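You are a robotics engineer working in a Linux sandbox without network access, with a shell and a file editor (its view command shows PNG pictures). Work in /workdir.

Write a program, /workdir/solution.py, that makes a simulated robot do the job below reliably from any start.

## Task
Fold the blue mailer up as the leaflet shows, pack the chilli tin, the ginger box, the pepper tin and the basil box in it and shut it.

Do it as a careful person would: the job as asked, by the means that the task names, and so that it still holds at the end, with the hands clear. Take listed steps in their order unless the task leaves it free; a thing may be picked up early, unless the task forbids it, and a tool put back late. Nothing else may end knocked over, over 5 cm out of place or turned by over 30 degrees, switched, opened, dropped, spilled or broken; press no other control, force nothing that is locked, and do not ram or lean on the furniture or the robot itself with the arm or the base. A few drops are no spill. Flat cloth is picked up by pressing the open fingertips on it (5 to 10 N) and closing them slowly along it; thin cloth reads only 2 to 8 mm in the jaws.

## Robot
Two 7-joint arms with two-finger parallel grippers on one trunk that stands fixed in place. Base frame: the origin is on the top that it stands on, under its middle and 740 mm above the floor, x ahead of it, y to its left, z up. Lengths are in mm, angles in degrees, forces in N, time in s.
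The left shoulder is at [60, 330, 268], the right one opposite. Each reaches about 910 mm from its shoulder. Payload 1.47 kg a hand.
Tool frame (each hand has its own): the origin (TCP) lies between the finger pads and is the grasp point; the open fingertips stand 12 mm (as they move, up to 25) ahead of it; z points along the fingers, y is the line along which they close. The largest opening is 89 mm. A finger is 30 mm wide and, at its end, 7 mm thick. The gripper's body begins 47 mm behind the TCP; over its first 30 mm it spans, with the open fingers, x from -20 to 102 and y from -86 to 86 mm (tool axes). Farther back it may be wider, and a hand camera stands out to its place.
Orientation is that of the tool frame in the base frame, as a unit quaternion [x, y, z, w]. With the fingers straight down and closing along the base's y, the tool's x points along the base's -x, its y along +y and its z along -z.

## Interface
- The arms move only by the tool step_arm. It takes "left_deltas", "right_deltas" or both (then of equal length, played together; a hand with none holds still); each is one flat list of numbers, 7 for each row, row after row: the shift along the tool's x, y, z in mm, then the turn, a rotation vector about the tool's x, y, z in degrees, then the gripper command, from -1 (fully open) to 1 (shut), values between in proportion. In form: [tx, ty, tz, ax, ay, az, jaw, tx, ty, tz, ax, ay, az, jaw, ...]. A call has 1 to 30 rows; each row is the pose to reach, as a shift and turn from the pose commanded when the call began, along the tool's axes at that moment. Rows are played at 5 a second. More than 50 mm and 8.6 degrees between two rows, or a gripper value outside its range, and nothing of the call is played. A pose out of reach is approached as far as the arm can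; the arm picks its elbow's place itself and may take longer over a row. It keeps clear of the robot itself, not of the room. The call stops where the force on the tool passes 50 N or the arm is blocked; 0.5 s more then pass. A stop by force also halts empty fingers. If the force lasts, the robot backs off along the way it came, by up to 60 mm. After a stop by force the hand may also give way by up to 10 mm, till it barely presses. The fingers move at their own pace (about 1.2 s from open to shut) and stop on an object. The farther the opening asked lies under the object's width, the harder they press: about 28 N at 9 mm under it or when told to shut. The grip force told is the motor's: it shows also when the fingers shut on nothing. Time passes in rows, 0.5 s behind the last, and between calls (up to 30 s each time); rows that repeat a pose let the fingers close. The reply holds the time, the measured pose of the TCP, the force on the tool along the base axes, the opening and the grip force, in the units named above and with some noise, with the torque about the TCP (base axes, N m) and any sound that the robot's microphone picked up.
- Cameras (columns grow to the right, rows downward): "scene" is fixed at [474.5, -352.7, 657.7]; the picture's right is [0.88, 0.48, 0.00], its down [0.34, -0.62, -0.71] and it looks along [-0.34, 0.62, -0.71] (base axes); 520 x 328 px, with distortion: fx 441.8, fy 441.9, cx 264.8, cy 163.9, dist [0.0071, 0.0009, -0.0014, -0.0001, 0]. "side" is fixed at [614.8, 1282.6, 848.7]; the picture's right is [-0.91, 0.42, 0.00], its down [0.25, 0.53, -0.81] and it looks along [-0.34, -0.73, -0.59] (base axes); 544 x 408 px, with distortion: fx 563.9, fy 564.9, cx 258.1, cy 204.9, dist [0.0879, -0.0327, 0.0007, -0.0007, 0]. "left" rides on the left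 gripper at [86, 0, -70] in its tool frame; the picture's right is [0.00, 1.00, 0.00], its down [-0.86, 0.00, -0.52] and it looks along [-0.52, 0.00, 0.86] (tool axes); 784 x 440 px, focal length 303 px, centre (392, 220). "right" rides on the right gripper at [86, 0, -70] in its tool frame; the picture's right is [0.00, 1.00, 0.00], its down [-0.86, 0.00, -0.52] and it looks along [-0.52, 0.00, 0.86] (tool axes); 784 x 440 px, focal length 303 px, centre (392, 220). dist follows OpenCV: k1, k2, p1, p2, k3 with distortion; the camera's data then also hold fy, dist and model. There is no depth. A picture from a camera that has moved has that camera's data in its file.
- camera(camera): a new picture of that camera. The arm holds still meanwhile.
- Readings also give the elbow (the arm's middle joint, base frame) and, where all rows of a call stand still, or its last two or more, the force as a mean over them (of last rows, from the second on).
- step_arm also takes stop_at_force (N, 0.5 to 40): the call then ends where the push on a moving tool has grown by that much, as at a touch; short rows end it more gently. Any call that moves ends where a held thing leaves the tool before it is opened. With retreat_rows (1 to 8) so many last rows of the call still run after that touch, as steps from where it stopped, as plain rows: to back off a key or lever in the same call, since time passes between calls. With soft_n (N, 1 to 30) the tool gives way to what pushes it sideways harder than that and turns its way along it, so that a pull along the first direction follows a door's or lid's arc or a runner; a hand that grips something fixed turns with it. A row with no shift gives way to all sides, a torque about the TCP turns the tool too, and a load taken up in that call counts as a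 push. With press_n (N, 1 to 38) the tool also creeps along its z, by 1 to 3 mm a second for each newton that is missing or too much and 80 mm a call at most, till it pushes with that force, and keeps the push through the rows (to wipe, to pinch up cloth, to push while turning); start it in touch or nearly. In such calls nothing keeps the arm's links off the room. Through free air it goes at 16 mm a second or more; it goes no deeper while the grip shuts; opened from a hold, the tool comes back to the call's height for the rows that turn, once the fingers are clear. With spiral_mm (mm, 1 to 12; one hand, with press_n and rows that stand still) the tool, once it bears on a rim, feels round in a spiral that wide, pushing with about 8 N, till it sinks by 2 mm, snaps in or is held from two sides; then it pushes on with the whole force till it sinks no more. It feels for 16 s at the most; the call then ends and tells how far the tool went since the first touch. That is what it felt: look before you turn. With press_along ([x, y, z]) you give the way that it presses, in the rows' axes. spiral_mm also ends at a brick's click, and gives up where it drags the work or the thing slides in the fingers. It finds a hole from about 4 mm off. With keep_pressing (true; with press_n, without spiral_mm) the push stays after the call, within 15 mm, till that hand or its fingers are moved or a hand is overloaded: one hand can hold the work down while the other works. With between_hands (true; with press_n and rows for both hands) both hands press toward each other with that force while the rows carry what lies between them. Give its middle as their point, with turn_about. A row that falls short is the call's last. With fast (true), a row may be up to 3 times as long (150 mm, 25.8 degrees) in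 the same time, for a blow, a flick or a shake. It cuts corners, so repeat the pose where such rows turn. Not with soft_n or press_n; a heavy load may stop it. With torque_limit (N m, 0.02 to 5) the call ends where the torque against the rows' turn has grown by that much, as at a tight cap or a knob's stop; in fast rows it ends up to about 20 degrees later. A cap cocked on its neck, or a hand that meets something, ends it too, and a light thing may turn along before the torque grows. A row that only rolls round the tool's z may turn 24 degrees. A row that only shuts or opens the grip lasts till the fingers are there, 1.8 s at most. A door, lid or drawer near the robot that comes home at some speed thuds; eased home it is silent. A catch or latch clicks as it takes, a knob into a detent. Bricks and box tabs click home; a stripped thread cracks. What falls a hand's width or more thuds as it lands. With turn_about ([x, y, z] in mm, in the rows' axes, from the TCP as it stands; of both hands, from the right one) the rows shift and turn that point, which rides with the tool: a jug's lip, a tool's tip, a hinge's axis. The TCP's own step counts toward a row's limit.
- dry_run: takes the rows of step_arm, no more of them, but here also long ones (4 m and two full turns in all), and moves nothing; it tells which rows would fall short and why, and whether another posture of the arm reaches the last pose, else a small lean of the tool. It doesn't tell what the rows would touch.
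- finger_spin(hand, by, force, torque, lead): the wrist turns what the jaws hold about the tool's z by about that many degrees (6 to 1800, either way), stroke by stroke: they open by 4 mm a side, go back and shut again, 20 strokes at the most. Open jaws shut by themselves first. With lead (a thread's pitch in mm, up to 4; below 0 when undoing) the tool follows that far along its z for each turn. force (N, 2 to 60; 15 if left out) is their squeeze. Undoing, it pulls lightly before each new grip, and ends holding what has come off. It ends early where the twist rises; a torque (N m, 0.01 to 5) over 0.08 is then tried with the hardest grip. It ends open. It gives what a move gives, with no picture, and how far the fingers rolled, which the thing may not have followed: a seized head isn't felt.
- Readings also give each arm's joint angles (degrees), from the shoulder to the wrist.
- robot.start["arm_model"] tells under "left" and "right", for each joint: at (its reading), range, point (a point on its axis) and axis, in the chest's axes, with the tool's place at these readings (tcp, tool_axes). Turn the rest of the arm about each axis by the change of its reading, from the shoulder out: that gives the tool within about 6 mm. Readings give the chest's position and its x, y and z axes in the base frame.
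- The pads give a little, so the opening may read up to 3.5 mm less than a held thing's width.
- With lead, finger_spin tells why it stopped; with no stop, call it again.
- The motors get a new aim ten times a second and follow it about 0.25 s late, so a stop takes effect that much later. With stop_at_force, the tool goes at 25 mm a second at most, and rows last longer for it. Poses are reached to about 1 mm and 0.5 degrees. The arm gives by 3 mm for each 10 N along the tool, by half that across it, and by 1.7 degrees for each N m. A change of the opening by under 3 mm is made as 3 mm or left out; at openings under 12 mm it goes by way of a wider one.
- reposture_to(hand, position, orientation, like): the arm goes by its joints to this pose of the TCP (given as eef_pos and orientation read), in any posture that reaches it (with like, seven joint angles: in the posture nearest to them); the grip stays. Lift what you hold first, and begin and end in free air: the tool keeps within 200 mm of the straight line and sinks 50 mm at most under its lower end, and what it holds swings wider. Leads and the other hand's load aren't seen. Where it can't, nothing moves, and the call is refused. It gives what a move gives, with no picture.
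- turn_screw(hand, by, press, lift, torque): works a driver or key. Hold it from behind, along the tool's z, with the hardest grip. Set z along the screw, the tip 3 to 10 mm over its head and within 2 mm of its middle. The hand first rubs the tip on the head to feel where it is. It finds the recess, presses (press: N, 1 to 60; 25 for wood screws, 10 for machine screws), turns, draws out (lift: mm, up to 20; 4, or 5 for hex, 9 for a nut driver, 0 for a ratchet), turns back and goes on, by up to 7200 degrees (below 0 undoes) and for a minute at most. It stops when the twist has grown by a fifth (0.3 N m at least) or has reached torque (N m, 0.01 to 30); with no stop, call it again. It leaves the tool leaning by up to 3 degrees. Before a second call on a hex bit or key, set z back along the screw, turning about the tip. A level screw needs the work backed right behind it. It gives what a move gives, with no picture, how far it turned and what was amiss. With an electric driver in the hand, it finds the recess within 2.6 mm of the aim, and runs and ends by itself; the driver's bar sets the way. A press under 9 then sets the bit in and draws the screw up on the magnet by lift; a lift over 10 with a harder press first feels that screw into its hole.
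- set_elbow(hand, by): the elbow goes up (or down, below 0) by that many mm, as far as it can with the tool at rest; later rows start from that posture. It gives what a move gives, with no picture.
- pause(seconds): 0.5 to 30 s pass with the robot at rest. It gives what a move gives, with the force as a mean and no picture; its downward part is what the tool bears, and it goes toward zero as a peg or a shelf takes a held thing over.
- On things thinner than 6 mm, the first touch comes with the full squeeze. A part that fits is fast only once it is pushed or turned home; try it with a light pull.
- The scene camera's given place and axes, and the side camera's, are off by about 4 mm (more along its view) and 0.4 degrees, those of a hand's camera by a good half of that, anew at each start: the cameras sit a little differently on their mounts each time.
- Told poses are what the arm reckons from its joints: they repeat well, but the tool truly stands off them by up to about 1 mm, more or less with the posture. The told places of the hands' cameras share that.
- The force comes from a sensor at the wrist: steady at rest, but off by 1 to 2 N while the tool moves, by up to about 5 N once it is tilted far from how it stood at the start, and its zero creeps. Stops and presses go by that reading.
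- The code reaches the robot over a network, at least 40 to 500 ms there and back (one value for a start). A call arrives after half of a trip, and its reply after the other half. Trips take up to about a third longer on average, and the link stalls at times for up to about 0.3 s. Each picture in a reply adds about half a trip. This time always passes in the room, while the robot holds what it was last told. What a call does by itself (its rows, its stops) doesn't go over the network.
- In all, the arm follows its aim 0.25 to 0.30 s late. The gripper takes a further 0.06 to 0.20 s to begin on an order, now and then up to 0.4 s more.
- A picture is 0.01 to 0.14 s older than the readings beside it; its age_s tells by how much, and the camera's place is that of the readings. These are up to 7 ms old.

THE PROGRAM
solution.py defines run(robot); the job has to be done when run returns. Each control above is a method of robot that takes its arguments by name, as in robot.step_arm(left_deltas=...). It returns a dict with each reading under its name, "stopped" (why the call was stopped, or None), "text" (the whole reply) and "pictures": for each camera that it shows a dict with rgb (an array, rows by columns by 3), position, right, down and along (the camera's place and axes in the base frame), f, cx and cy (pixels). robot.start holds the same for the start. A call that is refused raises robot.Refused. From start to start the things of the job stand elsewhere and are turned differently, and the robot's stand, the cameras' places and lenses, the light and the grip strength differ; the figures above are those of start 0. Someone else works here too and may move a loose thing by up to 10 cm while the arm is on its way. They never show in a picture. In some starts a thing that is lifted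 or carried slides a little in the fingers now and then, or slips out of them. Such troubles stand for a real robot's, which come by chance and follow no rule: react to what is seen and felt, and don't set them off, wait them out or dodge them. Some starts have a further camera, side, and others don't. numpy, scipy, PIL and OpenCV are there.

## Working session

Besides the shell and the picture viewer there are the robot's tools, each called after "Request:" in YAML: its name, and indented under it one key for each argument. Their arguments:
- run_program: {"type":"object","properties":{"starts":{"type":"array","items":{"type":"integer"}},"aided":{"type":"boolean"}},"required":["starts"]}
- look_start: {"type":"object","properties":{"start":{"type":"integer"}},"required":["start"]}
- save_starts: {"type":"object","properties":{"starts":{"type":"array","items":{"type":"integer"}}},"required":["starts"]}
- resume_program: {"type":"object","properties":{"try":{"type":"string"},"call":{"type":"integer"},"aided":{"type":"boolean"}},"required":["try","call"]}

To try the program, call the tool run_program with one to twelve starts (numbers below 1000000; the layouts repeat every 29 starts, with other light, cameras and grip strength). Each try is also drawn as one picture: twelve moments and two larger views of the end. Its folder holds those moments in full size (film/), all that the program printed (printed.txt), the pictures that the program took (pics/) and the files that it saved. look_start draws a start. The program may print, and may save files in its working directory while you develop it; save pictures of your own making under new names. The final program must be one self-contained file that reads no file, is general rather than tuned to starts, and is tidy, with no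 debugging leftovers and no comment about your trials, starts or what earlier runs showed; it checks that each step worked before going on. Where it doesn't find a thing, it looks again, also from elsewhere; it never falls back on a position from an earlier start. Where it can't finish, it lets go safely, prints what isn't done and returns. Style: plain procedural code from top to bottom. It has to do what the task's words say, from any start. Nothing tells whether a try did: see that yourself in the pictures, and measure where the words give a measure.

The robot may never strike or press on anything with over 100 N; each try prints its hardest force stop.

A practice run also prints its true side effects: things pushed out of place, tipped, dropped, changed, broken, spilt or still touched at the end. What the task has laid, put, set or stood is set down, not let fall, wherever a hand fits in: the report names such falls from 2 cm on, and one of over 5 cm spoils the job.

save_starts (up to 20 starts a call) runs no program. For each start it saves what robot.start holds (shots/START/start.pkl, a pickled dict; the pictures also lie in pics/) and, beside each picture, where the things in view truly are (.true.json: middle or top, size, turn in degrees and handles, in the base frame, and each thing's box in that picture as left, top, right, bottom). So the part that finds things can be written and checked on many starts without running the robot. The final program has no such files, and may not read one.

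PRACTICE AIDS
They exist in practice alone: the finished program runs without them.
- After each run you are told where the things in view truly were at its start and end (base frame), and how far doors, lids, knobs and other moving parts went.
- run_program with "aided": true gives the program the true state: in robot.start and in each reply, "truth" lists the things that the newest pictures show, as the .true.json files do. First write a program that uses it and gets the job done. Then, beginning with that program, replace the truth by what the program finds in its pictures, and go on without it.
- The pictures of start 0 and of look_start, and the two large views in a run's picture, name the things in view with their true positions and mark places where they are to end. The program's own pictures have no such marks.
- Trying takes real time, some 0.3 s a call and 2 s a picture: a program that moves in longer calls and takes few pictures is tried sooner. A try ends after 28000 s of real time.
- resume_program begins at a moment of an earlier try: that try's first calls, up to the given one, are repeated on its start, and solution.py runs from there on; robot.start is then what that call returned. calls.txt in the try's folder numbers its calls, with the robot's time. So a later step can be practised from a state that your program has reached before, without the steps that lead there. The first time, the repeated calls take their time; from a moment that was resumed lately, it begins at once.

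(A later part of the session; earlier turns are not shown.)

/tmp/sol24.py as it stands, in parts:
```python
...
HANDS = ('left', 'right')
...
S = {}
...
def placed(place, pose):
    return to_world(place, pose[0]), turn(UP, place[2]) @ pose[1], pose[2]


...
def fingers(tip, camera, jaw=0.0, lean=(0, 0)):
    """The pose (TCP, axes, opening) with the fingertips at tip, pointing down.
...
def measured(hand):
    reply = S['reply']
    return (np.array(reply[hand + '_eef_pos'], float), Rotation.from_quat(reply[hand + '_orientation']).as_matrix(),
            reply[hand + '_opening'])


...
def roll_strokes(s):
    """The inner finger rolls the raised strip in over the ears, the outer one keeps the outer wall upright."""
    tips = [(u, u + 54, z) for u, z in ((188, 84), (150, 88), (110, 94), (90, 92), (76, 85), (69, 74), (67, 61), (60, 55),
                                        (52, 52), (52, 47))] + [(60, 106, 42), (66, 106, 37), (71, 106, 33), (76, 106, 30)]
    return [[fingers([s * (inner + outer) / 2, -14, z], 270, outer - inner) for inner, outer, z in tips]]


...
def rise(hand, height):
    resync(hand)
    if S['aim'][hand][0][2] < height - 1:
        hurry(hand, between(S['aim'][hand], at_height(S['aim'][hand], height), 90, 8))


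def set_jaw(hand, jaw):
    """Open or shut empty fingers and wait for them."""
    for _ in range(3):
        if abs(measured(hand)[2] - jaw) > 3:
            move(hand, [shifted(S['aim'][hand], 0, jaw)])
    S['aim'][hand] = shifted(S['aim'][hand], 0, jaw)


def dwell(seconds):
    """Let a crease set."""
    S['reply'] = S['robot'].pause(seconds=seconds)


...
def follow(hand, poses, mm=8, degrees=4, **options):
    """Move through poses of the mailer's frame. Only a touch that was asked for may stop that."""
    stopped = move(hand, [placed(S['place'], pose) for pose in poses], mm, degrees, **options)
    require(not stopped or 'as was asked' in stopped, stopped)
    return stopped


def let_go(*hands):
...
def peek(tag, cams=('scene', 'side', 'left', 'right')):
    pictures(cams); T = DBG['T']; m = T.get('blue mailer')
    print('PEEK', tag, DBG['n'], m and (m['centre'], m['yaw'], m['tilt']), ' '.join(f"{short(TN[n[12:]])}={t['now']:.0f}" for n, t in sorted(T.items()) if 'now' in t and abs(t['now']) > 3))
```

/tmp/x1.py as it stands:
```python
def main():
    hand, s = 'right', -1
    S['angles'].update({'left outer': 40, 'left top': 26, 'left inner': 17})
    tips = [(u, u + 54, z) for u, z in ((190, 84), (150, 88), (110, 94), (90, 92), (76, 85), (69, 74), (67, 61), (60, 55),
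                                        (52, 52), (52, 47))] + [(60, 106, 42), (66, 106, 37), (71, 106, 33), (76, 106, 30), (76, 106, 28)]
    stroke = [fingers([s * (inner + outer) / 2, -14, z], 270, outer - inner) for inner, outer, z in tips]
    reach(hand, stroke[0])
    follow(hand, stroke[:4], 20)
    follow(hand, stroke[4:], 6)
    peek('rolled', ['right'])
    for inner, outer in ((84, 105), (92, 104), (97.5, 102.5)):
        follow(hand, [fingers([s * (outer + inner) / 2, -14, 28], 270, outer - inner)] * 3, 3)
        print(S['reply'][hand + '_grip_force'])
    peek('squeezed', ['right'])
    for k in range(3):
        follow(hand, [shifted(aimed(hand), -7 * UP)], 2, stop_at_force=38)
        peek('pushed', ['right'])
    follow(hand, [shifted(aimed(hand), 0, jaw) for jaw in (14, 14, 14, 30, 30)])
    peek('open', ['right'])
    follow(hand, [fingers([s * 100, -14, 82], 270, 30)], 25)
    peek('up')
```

```bash
cd /workdir && cat dev/plan.py dev/dbg.py dev/x1.py build.py xr.sh lg.sh mv.sh
```

```text
# ---------------------------------------------------------------- where to work
# A task is (jobs, holds, rising): each job is a list of strokes that would do it, holds are the poses in which the other hand
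# could hold the mailer meanwhile, and rising names the panels that need free air over them.

SPACING = np.array([20.0, 20.0, 10.0])
AMPLE, REGRIP, PUSH = 12, 14, 25
BLANK_MIDDLE = np.array([0.0, 72.0, 0.0])
FLOOR_CORNERS = np.array([[u, v, 0.0] for u in (-100, 100) for v in (-60, 60)])


def poses_at(places, poses):
    tcp, axes, jaw = stacked(poses)
    return points_at(places, tcp), Rotation.from_rotvec(np.radians(places[:, 2:]) * UP).as_matrix()[:, None] @ axes, jaw


def from_feet(points):
    """How far points lie from the stand's pole and the arms' bases. Flat card slides under these."""
    return np.min([np.hypot(points[..., 0] - foot[0], points[..., 1] - foot[1]) for foot in (POLE_BALLS[0], *S['shoulder'].values())], 0) - 70


def task_ways(places, task, worker):
    """For each place: the room that the best way of doing a task leaves, and the numbers of its hold and its strokes."""
    (jobs, holds, rising), count = task, len(places)
    samples = [stroke[k] for job in jobs for stroke in job for k in np.linspace(0, len(stroke) - 1, 6).round().astype(int)]
    balls, room, roll = arm_room(worker, *poses_at(places, samples))
    room = room.reshape(count, -1, 6).min(2) - 200 * (abs(np.diff(roll.reshape(count, -1, 6))).max(2) > 180)
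    panels = points_at(places, mailer_points(S['angles'], ['floor'] + rising))
    rooms = [room[:, :, None], mapped('table', points_at(places, FLOOR_CORNERS)).min(1)[:, None, None] + 12,
             np.minimum(from_feet(panels), mapped('clear', panels)).min(1)[:, None, None] + 12]
    if holds:
        held, held_room, _ = arm_room(OTHER[worker], *poses_at(places, holds))
        apart, hopeful = np.zeros(room.shape + (len(holds),)), np.minimum(room.max(1), held_room.max(1)) > -20
        apart[hopeful] = gap(balls[hopeful, :, None], held[hopeful, None]).reshape(-1, room.shape[1], 6, len(holds)).min(2)
        rooms += [apart, held_room[:, None]]
    cost = sum(np.exp(-np.clip(part, -300, 300) / 8) for part in rooms)
    costs = np.split(cost, np.cumsum([len(job) for job in jobs])[:-1], 1)
    change = [0.2 * (distance(aimed(OTHER[worker]), pose) > 16) for pose in holds] or 0
    hold = (np.mean([part.min(1) for part in costs], 0) + change).argmin(1)
    costs = [part[np.arange(count), :, hold] for part in costs]
    return -8 * np.log(np.max([part.min(1) for part in costs], 0)), hold, np.array([part.argmin(1) for part in costs]).T


def best_way(place, task, workers):
    """The best way of doing a task at a place: its room, its worker, its hold and the numbers of its strokes."""
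    ways = {worker: [part[0] for part in task_ways(place[None], task, worker)] for worker in workers}
    worker = max(workers, key=lambda hand: ways[hand][0] + 30 * bool(S['hold'][OTHER[hand]] and ways[hand][0] > AMPLE))
    return ways[worker][0], worker, task[1][ways[worker][1]] if task[1] else None, ways[worker][2]


def shortfall(places, task, workers):
    """For each place, what the lack of room for a task counts, in steps of the mailer's way."""
    room = np.max([task_ways(places, task, worker)[0] for worker in workers], 0)
    return np.interp(room, [-300, -12, 0, AMPLE, AMPLE + 10], [3000, 500, 150, 12, 0])


def crowding(places):
    """For each place: what the mailer's nearness to other things counts, and how many of its points meet one or tip it off the table."""
    frames = world_frames((0, 0, 0), S['angles'])
    outline = carried(frames, EDGE_PANEL, EDGE_POINT)[EDGE_CUT][::4]
    points = points_at(places, outline)
    feet = from_feet(points)
    clear = np.minimum(mapped('clear', points), np.where(outline[:, 2] > 8, feet, 999))
    depth = mapped('table', points_at(places, np.array([outline.mean(0), [0, 0, 0]]))).min(1)
    toll = np.maximum(25 - clear.min(1), 0) / 10 + np.maximum(-feet.min(1), 0) / 100
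    return toll, np.sum(clear < 0, 1) + np.maximum(35 - depth, 0)


def pushes():
    """For each way of pushing the flat blank by its edge: the grips for it, and the places, in the blank's frame, that it goes through."""
    contacts = [((u, -124), 90) for u in (-130, -80, -40, 40, 80, 130)] + [((u, 300.5), 270) for u in (-50, 0, 50)]
    for s in SIDES:
        contacts += [((s * u, v), 90 + 90 * s) for u, v in ((156.5, -88), (234, -35), (234, 35), (156.5, 84), (145.5, 197), (87, 266))]
        contacts += [((s * 212, end * 56.6), 180 + 90 * end) for end in SIDES]
    for (u, v), way in contacts:
        inward = turn(UP, way)[:, 0]
        rate = np.cross([u, v, 0] - BLANK_MIDDLE, inward)[2] / 145
        path, spot = [], BLANK_MIDDLE
        for yaw in np.degrees(5 * rate / 145 / np.hypot(1, rate)) * np.arange(23):
            path.append(spot - turn(UP, yaw) @ BLANK_MIDDLE + yaw * UP)
            spot = spot + turn(UP, yaw) @ inward * 5 / np.hypot(1, rate)
        for end in (8, 15, 23):
            yield [touching([u, v, 1], inward, camera) for camera in (0, 90, 180, 270)], np.array(path[:end])


def plan_pushes(task):
    """The fewest pushes, each a hand, a grip and some places, that bring the flat blank to a place with room for a task."""
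    places, plans, seen, best = S['place'][None], [[]], set(), (np.inf, [])
    for depth in range(12):
        tolls, clashes = crowding(places)
        totals = PUSH * depth + 4 * tolls + np.hstack([shortfall(places[k:k + 32], task, HANDS) for k in range(0, len(places), 32)])
        if totals.min() < best[0]:
            best = totals.min(), plans[totals.argmin()]
        longer = []
        for grips, path in pushes() if best[0] > PUSH * (depth + 1.5) else ():
            paths = points_at(places, path) + places[:, None] * UP
            cells = [tuple(cell) for cell in np.round(paths[:, -1] / SPACING) % [999, 999, 36]]
            ks = np.flatnonzero([cell not in seen for cell in cells])
            if len(ks):
                rooms = np.min([np.hstack([arm_room(hand, *poses_at(paths[ks, end], grips))[1] for hand in HANDS]) for end in (0, -1)], 0)
                free = np.maximum(crowding(paths[ks, -1])[1], crowding(paths[ks, len(path) // 2])[1]) <= clashes[ks]
                for k, room in zip(ks[free], rooms[free]):
                    if room.max() > 4 + 4 * bool(depth) and cells[k] not in seen:
                        seen.add(cells[k])
                        longer.append(plans[k] + [(HANDS[room.argmax() // 4], grips[room.argmax() % 4], paths[k])])
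        print('   pushes', depth, len(places), round(totals.min()), places[totals.argmin()], round(time.process_time()))  # DEV
        if not longer:
            break
        places, plans = np.array([plan[-1][2][-1] for plan in longer]), longer
    return best[1]


def cheapest_ways(cells, tolls, able, held):
    """For each cell that can be reached from (0, 0, 0), cheapest first: the cost, the cell before it and the grips (bits) for the last leg."""
    number = {cell: k for k, cell in enumerate(map(tuple, cells.tolist()))}
    moves = [(*step.tolist(), np.linalg.norm(step * [1, 1, 1.2])) for step in np.argwhere(np.ones((3, 3, 3))) - 1 if step.any()]
    cells, heap, found = list(number), [(0, number[0, 0, 0], None, held)], {}
    while heap:
        cost, k, before, grips = heapq.heappop(heap)
        if k not in found:
            found[k], (x, y, yaw) = (cost, before, grips), cells[k]
            for dx, dy, dyaw, length in moves:
                n = number.get((x + dx, y + dy, (yaw + dyaw) % 36))
                usable = n is not None and n not in found and able[k] & able[n]
                if usable:
                    heapq.heappush(heap, (cost + length * (1 + tolls[n]) + REGRIP * (not usable & grips), n, k, usable & grips or usable))
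    return found


def plan_carry(tasks, workers):
    """The first leg, a hand, a grip on the front wall and some places, of the mailer's way to a better place for some tasks."""
    cells, grips = np.argwhere(np.ones((61, 91, 36))) - [30, 45, 0], front_grips()
    places = S['place'] + cells * SPACING
    cells = cells[(abs(places[:, 0] - 380) < 320) & (abs(places[:, 1]) < 520) & (mapped('table', places * [1, 1, 0]) > 10) | ~cells.any(1)]
    tolls, clashes = np.hstack([crowding(S['place'] + part * SPACING) for part in np.array_split(cells, 40)])
    free = clashes <= clashes[~cells.any(1)]
    cells, tolls = cells[free], (tolls + 3 * clashes)[free]
    places, holders = S['place'] + cells * SPACING, [(hand, grip) for hand in HANDS for grip in grips]
    rooms = np.vstack([np.hstack([arm_room(hand, *poses_at(places[k:k + 64], grips))[1] for hand in HANDS]) for k in range(0, len(places), 64)])
    held = sum(1 << k for k, (hand, grip) in enumerate(holders) if holding(hand, 'front', grip))
    able = [sum(1 << int(k) for k in np.flatnonzero(row > 10 * cell.any())) for row, cell in zip(rooms, cells)]
    found = cheapest_ways(cells, tolls, able, held)
    order, best = list(found), (np.inf, None)
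    for first in range(0, len(order), 16):
        ks = np.array(order[first:first + 16])
        totals = [found[k][0] + 3 * (k != order[0]) for k in ks] + 4 * tolls[ks]
        for n, task in enumerate(tasks):
            ks, totals = ks[totals < best[0]], totals[totals < best[0]]
            if len(ks):
                totals += np.minimum(shortfall(places[ks], task, HANDS if n else workers), 2 * REGRIP if n else np.inf)
        best = min([best, *zip(totals, ks)])
    way = [best[1]]
    while way[0] != order[0]:
        way.insert(0, found[way[0]][1])
    print('   way', len(cells), len(order), round(best[0]), round(found[best[1]][0]), len(way), places[way[-1]], round(time.process_time()))  # DEV
    if len(way) == 1:
        return []
    end = 1
    while end + 1 < len(way) and found[way[end]][2] & found[way[end + 1]][2]:
        end += 1
    _, worker, hold, choice = best_way(places[way[-1]], tasks[0], workers)
    next_grips = {worker: tasks[0][0][0][choice[0]][0], OTHER[worker]: hold or grips[0]}
    k = max((k for k in range(len(holders)) if found[way[end]][2] >> k & 1),
            key=lambda k: min(rooms[way[:end + 1], k].min(), 60) + 60 * (distance(holders[k][1], next_grips[holders[k][0]]) < 1))
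    return [(*holders[k], places[way[:end + 1]])]




# ---------------------------------------------------------------- dev only
import contextlib, traceback, pickle, time, base64, zlib, copy, sys
np.set_printoptions(precision=1, suppress=True, linewidth=220, legacy='1.25')
TN = {'front wall': 'front', 'back wall': 'back', 'lid': 'lid', 'tuck flap': 'flap'}
for _d in ('left', 'right'):
    TN.update({_d + ' front ear': _d + ' front ear', _d + ' back ear': _d + ' back ear', _d + ' lid wing': _d + ' wing',
               _d + ' outer wall': _d + ' outer', _d + ' wall top': _d + ' top', _d + ' inner wall': _d + ' inner'})
DBG = {'T': {}, 'v': 1, 'n': 0, 'pics': [], 'sees': [], 'notes': [], 'help': HELP, 'spices': []}
def short(n): return ''.join(w[0] for w in n.split()) if ' ' in n else n
def small(): return copy.deepcopy({k: v for k, v in S.items() if k not in ('robot', 'reply', 'clear', 'table', 'wood', 'heights')})
class Spy:
    def __init__(self, robot): self.r = robot; self.start = robot.start; self.Refused = robot.Refused
    def __getattr__(self, name):
        def call(**kw):
            DBG['n'] += 1
            r = getattr(self.r, name)(**kw)
            if name == 'camera':
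                t = r.get('truth') or []
                if isinstance(t, dict): t = t.get('things', [])
                for a in t: DBG['T'][a['name']] = a
                DBG['pics'].append((kw['camera'], {k: v for k, v in r['pictures'][kw['camera']].items() if k != 'rgb'}, {k: v for k, v in S['reply'].items() if k[:4] in ('left', 'righ')}, DBG['n']))
                return r
            DBG['T'] = {}
            snd = [l for l in r.get('text', '').splitlines() if any(w in l for w in ('sound', 'heard', 'click', 'thud'))]
            loud = snd or (r['stopped'] and 'as was asked' not in r['stopped'] and 'held thing' not in r['stopped'])
            f = sys._getframe(1); who = []
            while f and f.f_code.co_name not in ('do', 'run'): who.insert(0, f.f_code.co_name); f = f.f_back
            for h in HANDS:
                if h + '_deltas' in kw or kw.get('hand') == h:
                    R = Rotation.from_quat(r[h + '_orientation']).as_matrix(); pl = S.get('place', (0, 0, 0)); Y = turn(UP, pl[2])
                    line = ' '.join(map(str, (f"  #{DBG['n']} t={r['time_s']:.0f} {h[0]} {'>'.join(w for w in who[1:] if w not in ('move','follow','hurry'))} tip", to_mailer(pl, r[h + '_eef_pos'] + R[:, 2] * tip_length(r[h + '_opening'])), 'F', np.array(r[h + '_contact_force']) @ Y,
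                          'oF', np.array(r[OTHER[h] + '_contact_force']) @ Y, 'op', r[h + '_opening'], (r['stopped'] or '').split(';')[0].replace('the force on the tool changed by as much as was asked', 'force'), snd or '')))
                    print(line, np.int32(r[h + '_joint angles']), file=DBG['f'])
                    if loud: print(line)
            return r
        return call
def audit(views, expected, place, angles, sure):
    T = DBG['T']; m = T.get('blue mailer'); A = {TN[n[12:]]: t['now'] for n, t in T.items() if 'now' in t}
    DBG['sees'].append(dict(pics=list(range(len(DBG['pics']) - len(views), len(DBG['pics']))), S=small(), expected=expected, truth=T, n=DBG['n'], step=DBG['step'], got=(place, dict(angles), sure)))
    err = np.r_[place[:2] - m['centre'][:2], wrap(place[2] - m['yaw'])] if m else np.zeros(3)
    bad = abs(err).max() > 4.5 or any(abs(angles[n] - A.get(n, angles[n])) > 7 for n in expected if 'top' not in n and 'inner' not in n)
    print(f"## {DBG['n']} see{len(DBG['sees'])-1} t={S['reply']['time_s']:.0f}", place, err if m else '', *DBG.get('q', ()), '' if sure else 'UNSURE', 'BAD' if bad else '', m and m['tilt'] > 1 and f"tilt {m['tilt']}" or '',
          ' '.join(f'{short(n)}={angles[n]:.0f}' + (f'/{A[n]:.0f}' if n in A else '') for n in PANELS if n in expected or abs(A.get(n, angles[n]) - angles[n]) >= (15 if 'top' in n or 'inner' in n else 5)))
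    if DBG['help'] and m and (bad or not sure):
        return place - err, dict(dict(S['angles'], **expected), **A), True
    return place, angles, sure
def audit_spice(name, place, clarity):
    t = DBG['T'].get(name); DBG['spices'].append((len(DBG['pics']) - 1, name, place, t))
    print(f"## {DBG['n']} pic{len(DBG['pics'])-1}", name, place, round(clarity, 2), t and (np.r_[place[:2] - t['centre'][:2], wrap(2 * (place[2] - t['yaw'])) / 2], t['centre'][2], t['tilt']) or '', 'in box', to_mailer(S['place'], place[:3] * [1, 1, 0])[:2], round(wrap(2 * (place[2] - S['place'][2])) / 2))
def note(step, attempt, details):
    DBG['step'] = step; DBG['notes'].append((DBG['n'], step, attempt, small(), DBG['k']))
    print(f"== {DBG['n']} t={S['reply']['time_s']:.0f} cpu={time.process_time():.0f}", step, attempt or '', *[d for d in details if not isinstance(d, tuple)])
def keep_survey(views):
    DBG['map'] = {k: np.int16(S[k]) for k in ('heights', 'table')}; DBG['wood'] = S['wood']
    audit(views[-10:], {}, S['place'], S['angles'], True); print('  ', {n[:3]: p[:2].astype(int).tolist() for n, p in S['spices'].items()})
def restore(state):
    S.update(state); S['clear'] = CELL * (distance_transform_edt(S['heights'][..., None] <= np.arange(0, 600, CELL)) - 1)
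plain_do = do
def do(step, *details):
    DBG['k'] = DBG.get('k', -1) + 1
    if DBG['k'] >= STOP: raise Failed('stop here')
    if DBG['k'] >= DBG.get('skip', 0): plain_do(step, *details)
def run(robot):
    with open('log.txt', 'w') as f, open('moves.txt', 'w') as DBG['f'], contextlib.redirect_stdout(f):
        try:
            spy = Spy(robot)
            if STATE:
                DBG['n'], DBG['skip'], state = pickle.loads(zlib.decompress(base64.b64decode(STATE)))
                restore(state); S.update(robot=spy); S['reply'] = spy.pause(seconds=0.5); DBG['map'] = {k: S[k] for k in ('heights', 'table')}
            else: begin(spy)
            main()
        except Failed as e: print('FAILED', e)
        except Exception: traceback.print_exc(file=f)
        print('end', DBG['n'], S['reply']['time_s'], round(time.process_time()))
    pickle.dump({k: v for k, v in DBG.items() if k != 'f'}, open('dbg.pkl', 'wb'))

def peek(tag, cams=('scene', 'side', 'left', 'right')):
    pictures(cams); T = DBG['T']; m = T.get('blue mailer')
    print('PEEK', tag, DBG['n'], m and (m['centre'], m['yaw'], m['tilt']), ' '.join(f"{short(TN[n[12:]])}={t['now']:.0f}" for n, t in sorted(T.items()) if 'now' in t and abs(t['now']) > 3))
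def main():
    hand, s = 'left', -1
    S['aim'][hand] = placed(S['place'], roll_strokes(s)[0][3])
    P = lambda i, o, z: fingers([s * (i + o) / 2, -14, z], 270, o - i)
    follow(hand, [P(*w) for w in ((80,130,85),(78,126,75),(78,121,65),(76,118,57),(70,109,50),(68,106,43),(69,106,36),(72,106,30))], 5); peek('a', [hand])
    for w in ((77,106,29),(82,106,31),(87,106,34),(92,106,36),(96,105,37)):
        follow(hand, [P(*w)] * 2, 4); peek(str(w), [hand])
    if measured(hand)[2] > 12:
        follow(hand, [P(100,100,38)] * 2, 4); peek('full', [hand])
        follow(hand, [P(96,105,37)] * 2, 4); peek('light', [hand])
    follow(hand, [P(96,105,22)], 3); peek('down', [hand])
    follow(hand, [P(80,120,24)] * 2, 4); peek('open', [hand])
    follow(hand, [P(80,120,82)], 25)
    set_jaw(hand, 0.0)
    for z in (66, 63, 60):
        follow(hand, [fingers([s * 100, -10, z], 270)], 3); peek(f'rim{z}', [hand])
    rise(hand, 150)
    let_go(*HANDS); dwell(2); peek('free')
"""build.py [help] [stop=K] [from=RUN:CALL] [exp=FILE]: writes the development solution.py"""
import sys,pickle,zlib,base64,glob
PARTS='core vis room strokes plan ops steps'.split()
def write(path,helped=False,stop=99,state='',exp=None):
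    open(path,'w').write(''.join(open(f'/workdir/dev/{p}.py').read() for p in PARTS)+f'\nHELP, STOP, STATE = {helped}, {stop}, {state!r}\n'+open('/workdir/dev/dbg.py').read()+(open(exp).read() if exp else ''))
if __name__=='__main__':
    a=dict((x.split('=')+[1])[:2] for x in sys.argv[1:]); state=''
    if 'from' in a:
        r,n=a['from'].split(':'); n=int(n); D=pickle.load(open(f'runs/{r}/dbg.pkl','rb')); m,step,att,st,k=[x for x in D['notes'] if x[0]<=n][-1]
        if m!=n:
            e=[e for e in D['sees'] if e['n']==n][0]; st=dict(e['S'],place=e['got'][0],angles=e['got'][1])
        state=base64.b64encode(zlib.compress(pickle.dumps((n,k,dict(st,**D['map']))))).decode(); print('resume at',step,k)
    write('solution.py','help' in a,int(a.get('stop',99)),state,a.get('exp'))
r=$(ls runs | tail -1); (grep -v "^  #" runs/$r/log.txt | sed -E 's/^PEEK (.*) ([0-9]+) \(\[/#\2 PEEK \1 ([/'; sh mv.sh $r 0 9999 | grep -v GO | sed 's/^ //') | sort -s -t'#' -k2 -n | sed -E 's/\.0([],])/\1/g; s/ t=[0-9]+//' | cut -c1-170; grep -i "click\|thud\|crack" runs/$r/moves.txt | sed -E 's/tip.*\[ *-?[0-9]+ [- 0-9]*\]//'
# lg.sh RUN: short log
grep -v "^   way\|pushes\|{'chi\|route [a-z]* -\?[0-9] \|route [a-z]* [0-9]* " runs/$1/log.txt | awk '!/^##/ || /=|UNSURE|BAD|tilt|pic/' | sed -E 's/ +/ /g; s/\[ /[/g; s/stopped in row/STOP/; s/\(the readings.*//; s/ [a-z]+=-?[0-3](\/-?[0-3])?\b//g' | cut -c1-${2:-170}
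# mv.sh RUN from to
awk -v a=$2 -v b=$3 '{n=substr($1,2)+0; if(n>=a&&n<=b) print}' runs/$1/moves.txt | sed -E 's/ \[[ 0-9-]*\]$//; s/reach>travel>go/GO/; s/ +/ /g; s/\[ /[/g; s/stopped in row/STOP/; s/\(the readings.*//' | cut -c1-190
```

```bash
cd /workdir && cat dev/vis.py dev/room.py; cat ed.py pv.py pk.py sv.py
```

```text
# ---------------------------------------------------------------- pictures

BLUE, WARM, WOOD = 0.25, -0.25, -0.58


def prepared(name, shot):
    """A picture made ready for measuring. Its tone is high on blue card and low on wood and cut edges."""
    rgb, f, centre = np.ascontiguousarray(shot['rgb']), shot['f'], np.array([shot['cx'], shot['cy']]) - 0.5
    if shot.get('dist') is not None:
        lens, plain = (np.array([[f, 0, centre[0]], [0, fy, centre[1]], [0, 0, 1]]) for fy in (shot['fy'], f))
        rgb = cv2.undistort(rgb, lens, np.array(shot['dist'], float), None, plain)
    rgb = cv2.GaussianBlur(np.float32(rgb), (0, 0), 0.6) + 3
    arms = [arm_room(hand, *measured(hand))[0] for hand in HANDS]
    balls = np.vstack([(arm[:8] if hand == name else arm) + [0, 0, 0, 4] for hand, arm in zip(HANDS, arms)] + [S['stand'][None]])
    return dict(name=name, rgb=rgb, tone=np.log(rgb[..., 2] / rgb[..., 0]), f=f, centre=centre, balls=balls,
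                eye=np.array(shot['position'], float), axes=np.array([shot['right'], shot['down'], shot['along']], float))


def pictures(names):
    return [prepared(name, S['robot'].camera(camera=name)['pictures'][name]) for name in names if name in S['mounts']]


def project(view, points, mount=None):
    """Where points of the base frame lie in a picture, allowing for the shift and turn of the camera on its mount."""
    mount = S['mounts'][view['name']] if mount is None else mount
    local = (points - view['eye']) @ (cv2.Rodrigues(np.radians(mount[3:]))[0] @ view['axes']).T - mount[:3]
    return np.where(local[..., 2:] > 20, view['f'] * local[..., :2] / np.maximum(local[..., 2:], 20) + view['centre'], -999.0)


def sample(image, pixels):
    """An image's values at an array of pixels (rows by columns by 2); NaN outside it."""
    return cv2.remap(image, np.float32(pixels), None, cv2.INTER_LINEAR, borderValue=(np.nan,) * 3)


def tone_at(view, pixels):
    return sample(view['tone'], pixels) - S['casts'][view['name']]


def behind_robot(view, points):
    rays, centres = points - view['eye'], view['balls'][:, :3] - view['eye']
    length = np.linalg.norm(rays, axis=-1, keepdims=True)
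    ahead = rays / length @ centres.T
    nearest = np.clip(ahead, 0, length)
    return (np.sum(centres ** 2, 1) - 2 * nearest * ahead + nearest ** 2 < view['balls'][:, 3] ** 2).any(-1)


# ---------------------------------------------------------------- finding the mailer

def blank_edges():
    """Points along the panels' outlines: their panel's number, place, outward way and whether the card is cut there."""
    found = []
    for k, (name, (parent, _, _, outline)) in enumerate(PANELS.items()):
        joined = [np.float32(panel[3]) for other, panel in PANELS.items() if other == parent or panel[0] == name]
        for a, b in zip(np.array(outline), np.roll(outline, -1, 0)):
            out, count = unit([b[1] - a[1], a[0] - b[0]]), int(np.linalg.norm(b - a) / 6)
            for point in np.linspace(a, b, count + 2)[1:-1]:
                cut = all(cv2.pointPolygonTest(other, tuple(point + out), False) < 0 for other in joined)
                found.append([k, *point, 1.5, *out, 0, cut])
    found = np.array(found)
    return found[:, 0].astype(int), found[:, 1:4], found[:, 4:7], found[:, 7] > 0


EDGE_PANEL, EDGE_POINT, EDGE_OUT, EDGE_CUT = blank_edges()
PANEL_AT = np.full((640, 640), -1, np.int8)
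for _k, _panel in enumerate(PANELS.values()):
    cv2.fillPoly(PANEL_AT, [np.int32(np.round(_panel[3])) + 320], _k)


def world_frames(place, angles):
    """The axes and shifts (arrays) that carry each flat panel to its place in the base frame."""
    frames = panel_frames(angles)
    return turn(UP, place[2]) @ np.array([frames[name][0] for name in PANELS]), to_world(place, [frames[name][1] for name in PANELS])


def carried(frames, panels, points):
    return np.einsum('nij,nj->ni', frames[0][panels], points) + frames[1][panels]


def card_along(eye, frames, points):
    """How far behind each point (before it, below 0) the line of sight through it first meets card."""
    axes, shifts = frames
    start, rays = np.einsum('pij,pi->pj', axes, eye - shifts)[:, None], unit(points - eye) @ axes
    far = (1.5 - start[..., 2]) / np.where(abs(rays[..., 2]) < 1e-6, 1e-6, rays[..., 2])
    cell = np.clip(np.round(start + far[..., None] * rays) + 320, 0, 639).astype(int)
    hit = (PANEL_AT[cell[..., 1], cell[..., 0]] == np.arange(len(axes))[:, None]) & (far > 0)
    return np.where(hit, far, 9999).min(0) - np.linalg.norm(points - eye, axis=1)


def edges_in(view, frames):
    """The edge points where a picture should pass from blue to brown: their numbers, flat places, pixels and outward ways."""
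    axes = frames[0][EDGE_PANEL]
    sight = unit(np.einsum('nij,ni->nj', axes, view['eye'] - carried(frames, EDGE_PANEL, EDGE_POINT)))
    facing, side = sight[:, 2:], np.sum(sight * EDGE_OUT, 1, keepdims=True)
    face = np.sign(facing) * UP
    outward = unit(EDGE_OUT * abs(facing) - face * side)
    flat = EDGE_POINT + 1.5 * np.where(EDGE_CUT[:, None], face, outward)
    points, beside, beyond, inside, rim = (carried(frames, EDGE_PANEL, flat + by) for by in (
        0, np.cross(EDGE_OUT, UP), 4.5 * outward, -4 * outward, EDGE_OUT - 3 * face))
    pixels = project(view, points)
    normals = unit(project(view, beside) - pixels) @ [[0, 1], [-1, 0]]
    normals *= np.sign(np.sum(normals * (project(view, beyond) - pixels), 1, keepdims=True))
    depth = card_along(view['eye'], frames, np.vstack([points, beyond, inside, rim])).reshape(4, -1)
    strip = EDGE_CUT & (depth[3] > 0) & (3 * side[:, 0] * view['f'] > 2 * np.linalg.norm(points - view['eye'], axis=1))
    within = ((pixels > 4) & (pixels < np.array(view['tone'].shape[::-1]) - 5)).all(1)
    shown = within & (depth[0] > -1) & (depth[2] < 999) & ((depth[1] > 999) | strip) & ~behind_robot(view, points)
    shown &= EDGE_CUT | (abs(facing[:, 0]) > 0.15)
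    return np.flatnonzero(shown), flat[shown], pixels[shown], normals[shown]


def edge_offsets(view, pixels, normals, reach):
    """How many pixels outward of each given one the nearest end of blue lies; NaN where there is none."""
    if not len(pixels):
        return np.zeros(0)
    ts = np.arange(-reach - 3, reach + 4.0)
    line, along = pixels[:, None] + ts[:, None] * normals[:, None], (normals @ [[0, 1], [-1, 0]])[:, None]
    rgb = sum(sample(view['rgb'], line + k * along) for k in (-3, -1.5, 0, 1.5, 3)) / 5
    tone = np.log(rgb[..., 2] / rgb[..., 0]) - S['casts'][view['name']]
    windows = np.lib.stride_tricks.sliding_window_view(tone, 6, 1)
    blue, brown = windows[..., :3].max(-1), windows[..., 3:].min(-1)
    level = (blue + brown) / 2
    ends = (blue > BLUE) & (brown < 0.05) & (blue - brown > 0.4) & (windows[..., 2] >= level) & (windows[..., 3] < level)
    offsets = np.where(ends, ts[2:-3] + (windows[..., 2] - level) / np.maximum(windows[..., 2] - windows[..., 3], 1e-6), 999)
    nearest = offsets[np.arange(len(pixels)), abs(offsets).argmin(1)]
    return np.where(nearest < 999, nearest, np.nan)


def fit(views, place, angles, slack, reaches=(16, 10, 6, 4, 3), calibrate=()):
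    """Fit the mailer's place, and the angles named in slack (degrees of leeway), to the edges in some pictures.

    The mounts of the cameras in calibrate are fitted as well. Returns place, angles and the place's uncertainty in mm.
    """
    def unpack(x):
        mounts = dict(zip(calibrate, x[3 + len(slack):].reshape(-1, 6)))
        return x[:3], dict(angles, **dict(zip(slack, x[3:]))), mounts

    def pixels_at(x, found):
        where, folds, mounts = unpack(x)
        frames = world_frames(where, folds)
        return np.concatenate([np.sum(project(view, carried(frames, EDGE_PANEL[ks], flat), mounts.get(view['name'])) * normals, 1)
                               for view, (ks, flat, _, normals) in zip(views, found)])

    x = np.r_[place, [angles.get(name, 0.0) for name in slack], np.ravel([S['mounts'][name] for name in calibrate])]
    prior = np.r_[x[:3 + len(slack)], np.zeros(6 * len(calibrate))]
    stiffness = np.r_[30, 30, 15, list(slack.values()), [2, 2, 3, 0.22, 0.22, 0.22] * len(calibrate)] ** -2.0
    for reach in reaches:
        where, folds, mounts = unpack(x)
        S['mounts'].update(mounts)
        found = [edges_in(view, world_frames(where, folds)) for view in views]
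        offsets = np.concatenate([edge_offsets(view, edges[2], edges[3], reach) for view, edges in zip(views, found)])
        now = pixels_at(x, found)
        slopes = np.stack([(pixels_at(x + 0.05 * way, found) - now) / 0.05 for way in np.eye(len(x))], 1)
        slopes, offsets, step = slopes[np.isfinite(offsets)], offsets[np.isfinite(offsets)], 0 * x
        for scale in (reach, reach / 2, reach / 4, reach / 4):
            weights = 0.1 / (1 + ((offsets - slopes @ step) / scale) ** 2)
            normal = slopes.T * weights @ slopes + np.diag(stiffness)
            step = np.linalg.solve(normal, slopes.T * weights @ offsets + stiffness * (prior - x))
        x = x + step
    where, folds, mounts = unpack(x)
    S['mounts'].update(mounts)
    return where, folds, np.sqrt(np.diag(np.linalg.inv(normal))[:3] @ [1, 1, 4])


def agreement(views, place, angles, panels=PANELS):
    """How many of some panels' edge points the pictures should show, and how many of them they do."""
    frames, wanted = world_frames(place, angles), np.isin(list(PANELS), list(panels))[EDGE_PANEL]
    offsets = []
    for view in views:
        ks, _, pixels, normals = edges_in(view, frames)
        offsets += list(edge_offsets(view, pixels[wanted[ks]], normals[wanted[ks]], 3))
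    return len(offsets), np.sum(np.abs(offsets) < 2.5)


def blueness(view, points):
    """1 where a picture shows blue at a point, -1 where it shows wood and about 0 where it can't tell."""
    tone = tone_at(view, project(view, points))
    return np.where(np.isnan(tone), 0, np.where(tone > BLUE, 1, np.where(tone < WARM, -1, -0.15)))


def mailer_points(angles, panels=PANELS):
    frames = panel_frames(angles)
    return np.vstack([GRIDS[name] @ frames[name][0].T + frames[name][1] for name in panels])


def climb(scores, places, sizes):
    """Of some places the best, after the better ones have been improved by ever smaller random steps."""
    random = np.random.default_rng(0)
    for count, size in zip((120, 120, 60, 30, 10, 5, 3), sizes):
        places = places[np.argsort(-np.hstack([scores(places[k:k + 4000]) for k in range(0, len(places), 4000)]))[:count]]
        tries = places[:, None] + random.normal(0, 1, (len(places), 16, len(size))) * size * (np.arange(16) > 0)[:, None]
        places = tries[np.arange(len(places)), scores(tries.reshape(-1, len(size))).reshape(-1, 16).argmax(1)]
    return places[scores(places).argmax()]


def search(views, middle, spread):
    """The place, within spread of middle, where the mailer as it is folded now covers most blue and least wood."""
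    points = mailer_points(S['angles'])[::2]
    return climb(lambda places: sum(blueness(view, points_at(places, points)).mean(1) for view in views),
                 middle + np.random.default_rng(0).uniform(-1, 1, (6000, 3)) * spread, np.outer((30, 20, 12, 7, 4, 2), (1, 1, 0.4)))


# ---------------------------------------------------------------- finding the spices
# Each spice: its length, and how much darker its top is than the label on it, in the logarithms of red, green and blue.

SPICES = {'chilli tin': (70, (0.1, 0.95, 0.95)), 'ginger box': (75, (0.03, 0.18, 0.9)),
          'pepper tin': (70, (1.1, 1.1, 1.0)), 'basil box': (75, (1.0, 0.45, 0.85))}
CLEARLY = 0.33


def label_scores(views, name, places):
    """For each picture, how well a spice's label and the colour round it fit at some places (x, y, yaw, height of the top)."""
    length, hue = SPICES[name][0], np.eye(3, dtype=np.float32) - 0.22
    colour = np.float32(SPICES[name][1]) @ hue
    edges = [((u * length, s * 12.7, 0), (0, s, 0)) for s in SIDES for u in (-0.3, 0, 0.3)]
    edges += [((s * 0.41 * length, v, 0), (s * 0.6, 0, 0)) for s in SIDES for v in (-7, 7)]
    points = points_at(places, np.array([np.add(point, np.multiply(out, by)) for point, out in edges for by in (-5, -3, -1.3, 1.5, 4, 7)]))
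    points[..., 2], scores = places[:, 3:], []
    for view in views:
        label, border = np.log(sample(view['rgb'], project(view, points))).reshape(-1, len(edges), 2, 3, 3).mean(3).transpose(2, 0, 1, 3)
        step = (label - border) @ hue / (colour @ colour)
        match = np.tanh(2 * (step @ colour - 1.2 * np.linalg.norm(np.cross(step, colour), axis=-1))).clip(-0.15)
        tint = np.ptp(label.mean(1) - np.multiply([0, 0.4, 1], S['casts'][view['name']] - 0.2), axis=-1)
        scores.append(np.nan_to_num((match.mean(1) + match.min(1)) / 2 - np.maximum(tint - 0.2, 0)).clip(-0.05))
    return np.array(scores)


def find_spice(views, name, spots, top):
    """The place of a spice that lies near one of some spots, and how clearly the best picture shows it there."""
    places = np.array([[x, y, yaw, top] for x, y in spots for yaw in range(0, 180, 20)])
    place = climb(lambda places: label_scores(views, name, places).sum(0) - ((places[:, 3] - top) / 25) ** 2, places,
                  np.outer((4, 3, 2, 1.3, 0.8, 0.5, 0.3), (1, 1, 2, 0.4)))
    return place, label_scores(views, name, place[None]).max()


# ---------------------------------------------------------------- the table and what stands on it

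CELL, CORNER = 10.0, np.array([-400.0, -1000.0, 0.0])
CELLS = np.dstack(np.mgrid[0:140, 0:200, 0:1][..., 0]) * CELL + CORNER
LEVELS = np.arange(0, 400, CELL)


def smoothness(view):
    """How far a picture looks like smooth wood (1) or rough floor (-1)."""
    light = np.log(view['rgb'].sum(-1))
    grain = np.sqrt(cv2.blur((cv2.GaussianBlur(light, (0, 0), 1) - cv2.GaussianBlur(light, (0, 0), 3)) ** 2, (9, 9)).clip(0))
    return np.clip((0.021 - grain) / 0.006, -1, 1)


def set_casts(views):
    """Take each camera's colour cast from the table round the mailer."""
    near = np.linalg.norm(CELLS - to_world(S['place'], [0, 90, 0]), axis=-1) < 450
    for name in S['casts']:
        tones = np.hstack([sample(cv2.blur(view['tone'], (5, 5)), project(view, CELLS))[
            near & (sample(smoothness(view), project(view, CELLS)) > 0) & ~behind_robot(view, CELLS)] for view in views if view['name'] == name])
        if np.sum(tones < WARM) > 200:
            S['casts'][name] = np.clip(np.percentile(tones[tones < WARM], 25) - WOOD, -0.2, 0.2)


def table_depth(wood):
    """How far each cell lies inside the rectangle that holds most wood and least floor."""
    best = -np.inf, None
    for yaw in range(90):
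        along = (CELLS @ turn(UP, yaw))[..., :2] / CELL
        bins, low, high = np.round(along).astype(int) + 150, np.array([0, 0]), np.array([299, 299])
        for k in (0, 1, 0, 1):
            within = (bins[..., 1 - k] >= low[1 - k]) & (bins[..., 1 - k] <= high[1 - k])
            sums = np.cumsum(np.bincount(bins[..., k][within], wood[within] - 0.02, 300))
            high[k] = np.argmax(sums - np.minimum.accumulate(sums))
            low[k] = np.argmin(sums[:high[k] + 1])
        if sums[high[1]] - sums[low[1]] > best[0]:
            best = sums[high[1]] - sums[low[1]], CELL * np.minimum(along + 149.5 - low, high - 149.5 - along).min(-1)
    return best[1]


def map_room(views):
    """Map the table top, and the distance to whatever hides table and floor in all the hands' pictures."""
    free, wood = np.zeros(LEVELS.shape + CELLS.shape[:2], bool), np.zeros(CELLS.shape[:2])
    for view in views:
        rgb = cv2.blur(view['rgb'], (3, 3))
        tone, green = np.log(rgb[..., 2] / rgb[..., 0]), np.log(rgb[..., 1] / rgb[..., 0])
        bare = np.float32((tone - S['casts'][view['name']] < WOOD + 0.16) & (abs(green - 0.42 * tone) < 0.13))
        bare = cv2.morphologyEx(bare, cv2.MORPH_OPEN, np.ones((9, 9)))
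        free |= [sample(bare, project(view, CELLS + z * UP)) > 0.5 for z in LEVELS]
        smooth = sample(cv2.erode(bare, np.ones((7, 7))) * smoothness(view), project(view, CELLS))
        wood += np.nan_to_num(smooth) * (500 / np.linalg.norm(CELLS - view['eye'], axis=-1)) ** 2
    flat = np.clip(np.round(to_mailer(S['place'], CELLS)).astype(int) + 320, 0, 639)
    blank = cv2.dilate(np.uint8(PANEL_AT[flat[..., 1], flat[..., 0]] >= 0), np.ones((3, 3))) > 0
    S['table'] = table_depth(np.where(blank, 1, np.clip(wood, -1, 1)))[..., None]
    heights = CELL * np.cumprod(~free & ~blank, 0).sum(0)
    for foot in (S['shoulder']['left'], S['shoulder']['right'], POLE_BALLS[0]):
        heights[np.linalg.norm(CELLS[..., :2] - foot[:2], axis=-1) < 100] = 0
    heights = cv2.morphologyEx(cv2.morphologyEx(heights, cv2.MORPH_CLOSE, np.ones((5, 5))), cv2.MORPH_OPEN, np.ones((5, 5)))
    S['clear'] = CELL * (distance_transform_edt(heights[..., None] <= np.arange(0, 600, CELL)) - 1)
    S['wood'], S['heights'] = wood, heights  # DEV


def mapped(name, points):
    """At points of the base frame: the distance to the nearest thing ('clear') or to the table's edge ('table')."""
    cells = np.clip(np.round((points[..., :3] - CORNER) / CELL).astype(int), 0, np.array(S[name].shape) - 1)
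    return S[name][cells[..., 0], cells[..., 1], cells[..., 2]]
"""helpers for editing: sub(file, old, new), fn(file, source) replaces or adds a function"""
import re
def sub(f,a,b):
    p=f'/workdir/dev/{f}.py'; s=open(p).read(); assert s.count(a)==1,(f,a,s.count(a)); open(p,'w').write(s.replace(a,b))
def fn(f,src,after=None):
    p=f'/workdir/dev/{f}.py'; s=open(p).read()
    for part in re.split(r'\n\n\n(?=def )',src.strip('\n')):
        name=re.match(r'def (\w+)',part).group(1); pat=lambda n:re.search(rf'^def {n}\(.*?(?=\n\n\n|\n*\Z)',s,re.S|re.M); m=pat(name)
        if m: s=s[:m.start()]+part+s[m.end():]
        else: m=pat(after); s=s[:m.end()]+'\n\n\n'+part+s[m.end():]
        after=name
    open(p,'w').write(s)
def rm(f,name):
    p=f'/workdir/dev/{f}.py'; s=open(p).read(); m=re.search(rf'^def {name}\(.*?(\n\n\n|\n*\Z)',s,re.S|re.M); open(p,'w').write(s[:m.start()]+s[m.end():])
"""pv.py cols w h files...: montage to /tmp/m.png; file may end in :x0,y0,x1,y1"""
import sys,cv2,numpy as np
c,w,h=map(int,sys.argv[1:4]); ims=[]
for f in sys.argv[4:]:
    f,_,b=f.partition(':'); im=cv2.imread(f)
    if b: x0,y0,x1,y1=map(int,b.split(',')); im=im[y0:y1,x0:x1]
    ims.append(cv2.resize(np.uint8(255*(im/255.)**.7),(w,h),interpolation=cv2.INTER_CUBIC))
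while len(ims)%c: ims.append(ims[0]*0)
cv2.imwrite('/tmp/m.png',np.vstack([np.hstack(ims[i:i+c]) for i in range(0,len(ims),c)]))
"""pk.py RUN CALL...: picture files taken at these calls"""
import sys,pickle,glob,os
d=glob.glob('runs/'+sys.argv[1])[0]; D=pickle.load(open(d+'/dbg.pkl','rb')); F=sorted(glob.glob(d+'/pics/*.png'),key=lambda f:int(os.path.basename(f).split('_')[0]))[-len(D['pics']):]
print(*[f for f,p in zip(F,D['pics']) if str(p[3]) in sys.argv[2:]])
"""sv.py RUN i: draw a recorded see"""
exec(open('dev/chk.py').read())
R=Run(sys.argv[1]); e,V,P,A=R.at(int(sys.argv[2])); p,a,sure=measure(V,S['place'],e['expected'])
print(p,P,sure,DBG['q'],{short(n):(round(a[n]),A.get(n)) for n in PANELS if abs(a[n])>3 or abs(A.get(n,0))>3})
if len(sys.argv)>3: p,a=P,dict(a,**A)
montage([draw(v,p,a,scale=2) for v in V],2,(700,420))
```

View /workdir/start0/pics/000_scene.png

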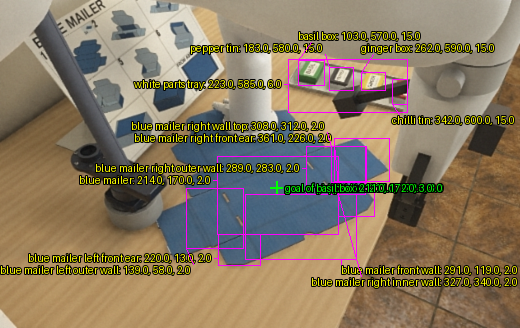

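```bash
cd /workdir && cat > dev/x1.py <<'E'
def main():
    hand, s = 'left', -1
    S['aim'][hand] = placed(S['place'], roll_strokes(s)[0][3])
    P = lambda i, o, z: fingers([s * (i + o) / 2, -14, z], 270, o - i)
    follow(hand, [P(*w) for w in ((80,130,85),(78,126,75),(78,121,65),(76,118,57),(70,109,50),(64,106,47),(60,106,44))], 5); peek('a', [hand])
    for w in ((62,106,38),(66,106,30),(70,106,22),(74,106,16),(80,106,15),(86,106,15),(92,106,15),(96,105,15)):
        follow(hand, [P(*w)] * 2, 4); peek(str(w), [hand])
    if measured(hand)[2] > 12:
        follow(hand, [P(100,100,15)] * 2, 4); peek('full', [hand])
        follow(hand, [P(96,105,15)] * 2, 4); peek('light', [hand])
    follow(hand, [P(96,105,5)], 3); peek('down', [hand])
    follow(hand, [P(80,120,8)] * 2, 4); peek('open', [hand])
    follow(hand, [P(80,120,82)], 25)
    set_jaw(hand, 0.0)
    for z in (66, 63, 60):
        follow(hand, [fingers([s * 100, -10, z], 270)], 3); peek(f'rim{z}', [hand])
    rise(hand, 150)
    let_go(*HANDS); dwell(2); peek('free')
E
python build.py help from=042_start24:299 exp=dev/x1.py
```

```text
resume at roll_first_wall 7
```

Request:
resume_program:
  try: "042_start24"
  call: 303
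  aided: true

```text
start 24: the program ran to its end; ended at 533 s after 45 calls; force stops 0; side effects: none; picture: runs/046_start24/film.png
truly, at the start (base frame, mm): blue mailer middle [230.0, -156.0, 2.0], turned 80.0 degrees; chilli tin middle [353.0, 206.0, 15.0], turned 91.0 degrees; blue mailer inside top [226.0, -155.0, 3.0], turned 80.0 degrees; ginger box middle [273.0, 205.0, 15.0], turned 91.0 degrees; pepper tin middle [193.0, 204.0, 15.0], turned 91.0 degrees; basil box middle [113.0, 202.0, 15.0], turned 91.0 degrees; blue mailer right front ear middle [344.0, -47.0, 2.0], turned to -0.0 degrees (shut 90.0, open 0.0); blue mailer front wall middle [322.0, -173.0, 2.0], turned to 0.0 degrees (shut 90.0, open 0.0); blue mailer right outer wall middle [255.0, -23.0, 2.0], turned to 0.0 degrees (shut 90.0, open 0.0); blue mailer right wall top middle [261.0, 11.0, 2.0], turned to 0.0 degrees (shut 90.0, open 0.0); blue mailer right inner wall middle [267.0, 45.0, 2.0], turned to 0.0 degrees (shut 90.0, open 0.0); blue mailer right back ear middle [163.0, -14.0, 2.0], turned to 0.0 degrees (shut 90.0, open 0.0); white parts tray middle [233.0, 204.0, 6.0], turned 91.0 degrees; blue mailer left front ear middle [297.0, -298.0, 2.0], turned to -0.0 degrees (shut 90.0, open 0.0); blue mailer back wall middle [139.0, -139.0, 2.0], turned to -0.0 degrees (shut 90.0, open 0.0); blue mailer left outer wall middle [206.0, -289.0, 2.0], turned to 0.0 degrees (shut 90.0, open 0.0)
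truly, at the end (base frame, mm): blue mailer middle [297.0, -63.0, 2.0], turned -44.0 degrees; chilli tin middle [353.0, 206.0, 15.0], turned 91.0 degrees; blue mailer inside top [299.0, -60.0, 3.0], turned -44.0 degrees; ginger box middle [273.0, 205.0, 15.0], turned 91.0 degrees; pepper tin middle [193.0, 204.0, 15.0], turned 91.0 degrees; basil box middle [113.0, 202.0, 15.0], turned 91.0 degrees; blue mailer right back ear middle [400.0, -112.0, 32.0], turned to 72.0 degrees (shut 90.0, open 0.0); blue mailer right lid wing middle [425.0, -96.0, 125.0], turned to -1.5 degrees (shut 90.0, open 0.0); blue mailer right front ear middle [348.0, -163.0, 33.0], turned to 76.7 degrees (shut 90.0, open 0.0); blue mailer left wall top middle [224.0, 6.0, 65.0], turned to 80.6 degrees (shut 90.0, open 0.0); blue mailer left lid wing middle [257.0, 63.0, 125.0], turned to 0.1 degrees (shut 90.0, open 0.0); blue mailer right outer wall middle [394.0, -156.0, 2.0], turned to 0.2 degrees (shut 90.0, open 0.0); blue mailer right wall top middle [419.0, -180.0, 2.0], turned to -0.2 degrees (shut 90.0, open 0.0); blue mailer left inner wall middle [227.0, 3.0, 35.0], turned to 98.6 degrees (shut 90.0, open 0.0); blue mailer left outer wall middle [222.0, 8.0, 33.0], turned to 89.6 degrees (shut 90.0, open 0.0); blue mailer left front ear middle [199.0, -20.0, 33.0], turned to 89.5 degrees (shut 90.0, open 0.0)
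truly, parts that move: blue mailer right front ear turns from 90 (shut) to 0 (open) degrees: -0 at the start, -0 to 82.3 on the way, 76.7 at the end; blue mailer front wall turns from 90 (shut) to 0 (open) degrees: 0 at the start, 0 to 0 on the way, 0 at the end; blue mailer right outer wall turns from 90 (shut) to 0 (open) degrees: 0 at the start, 0 to 0.3 on the way, 0.2 at the end; blue mailer right wall top turns from 90 (shut) to 0 (open) degrees: 0 at the start, -0.2 to 0 on the way, -0.2 at the end; blue mailer right inner wall turns from 90 (shut) to 0 (open) degrees: 0 at the start, 0 to 0 on the way, 0 at the end; blue mailer right back ear turns from 90 (shut) to 0 (open) degrees: 0 at the start, 0 to 78.2 on the way, 72 at the end; blue mailer left front ear turns from 90 (shut) to 0 (open) degrees: -0 at the start, -0 to 90 on the way, 89.5 at the end; blue mailer back wall turns from 90 (shut) to 0 (open) degrees: -0 at the start, -0 to -0 on the way, -0 at the end
```

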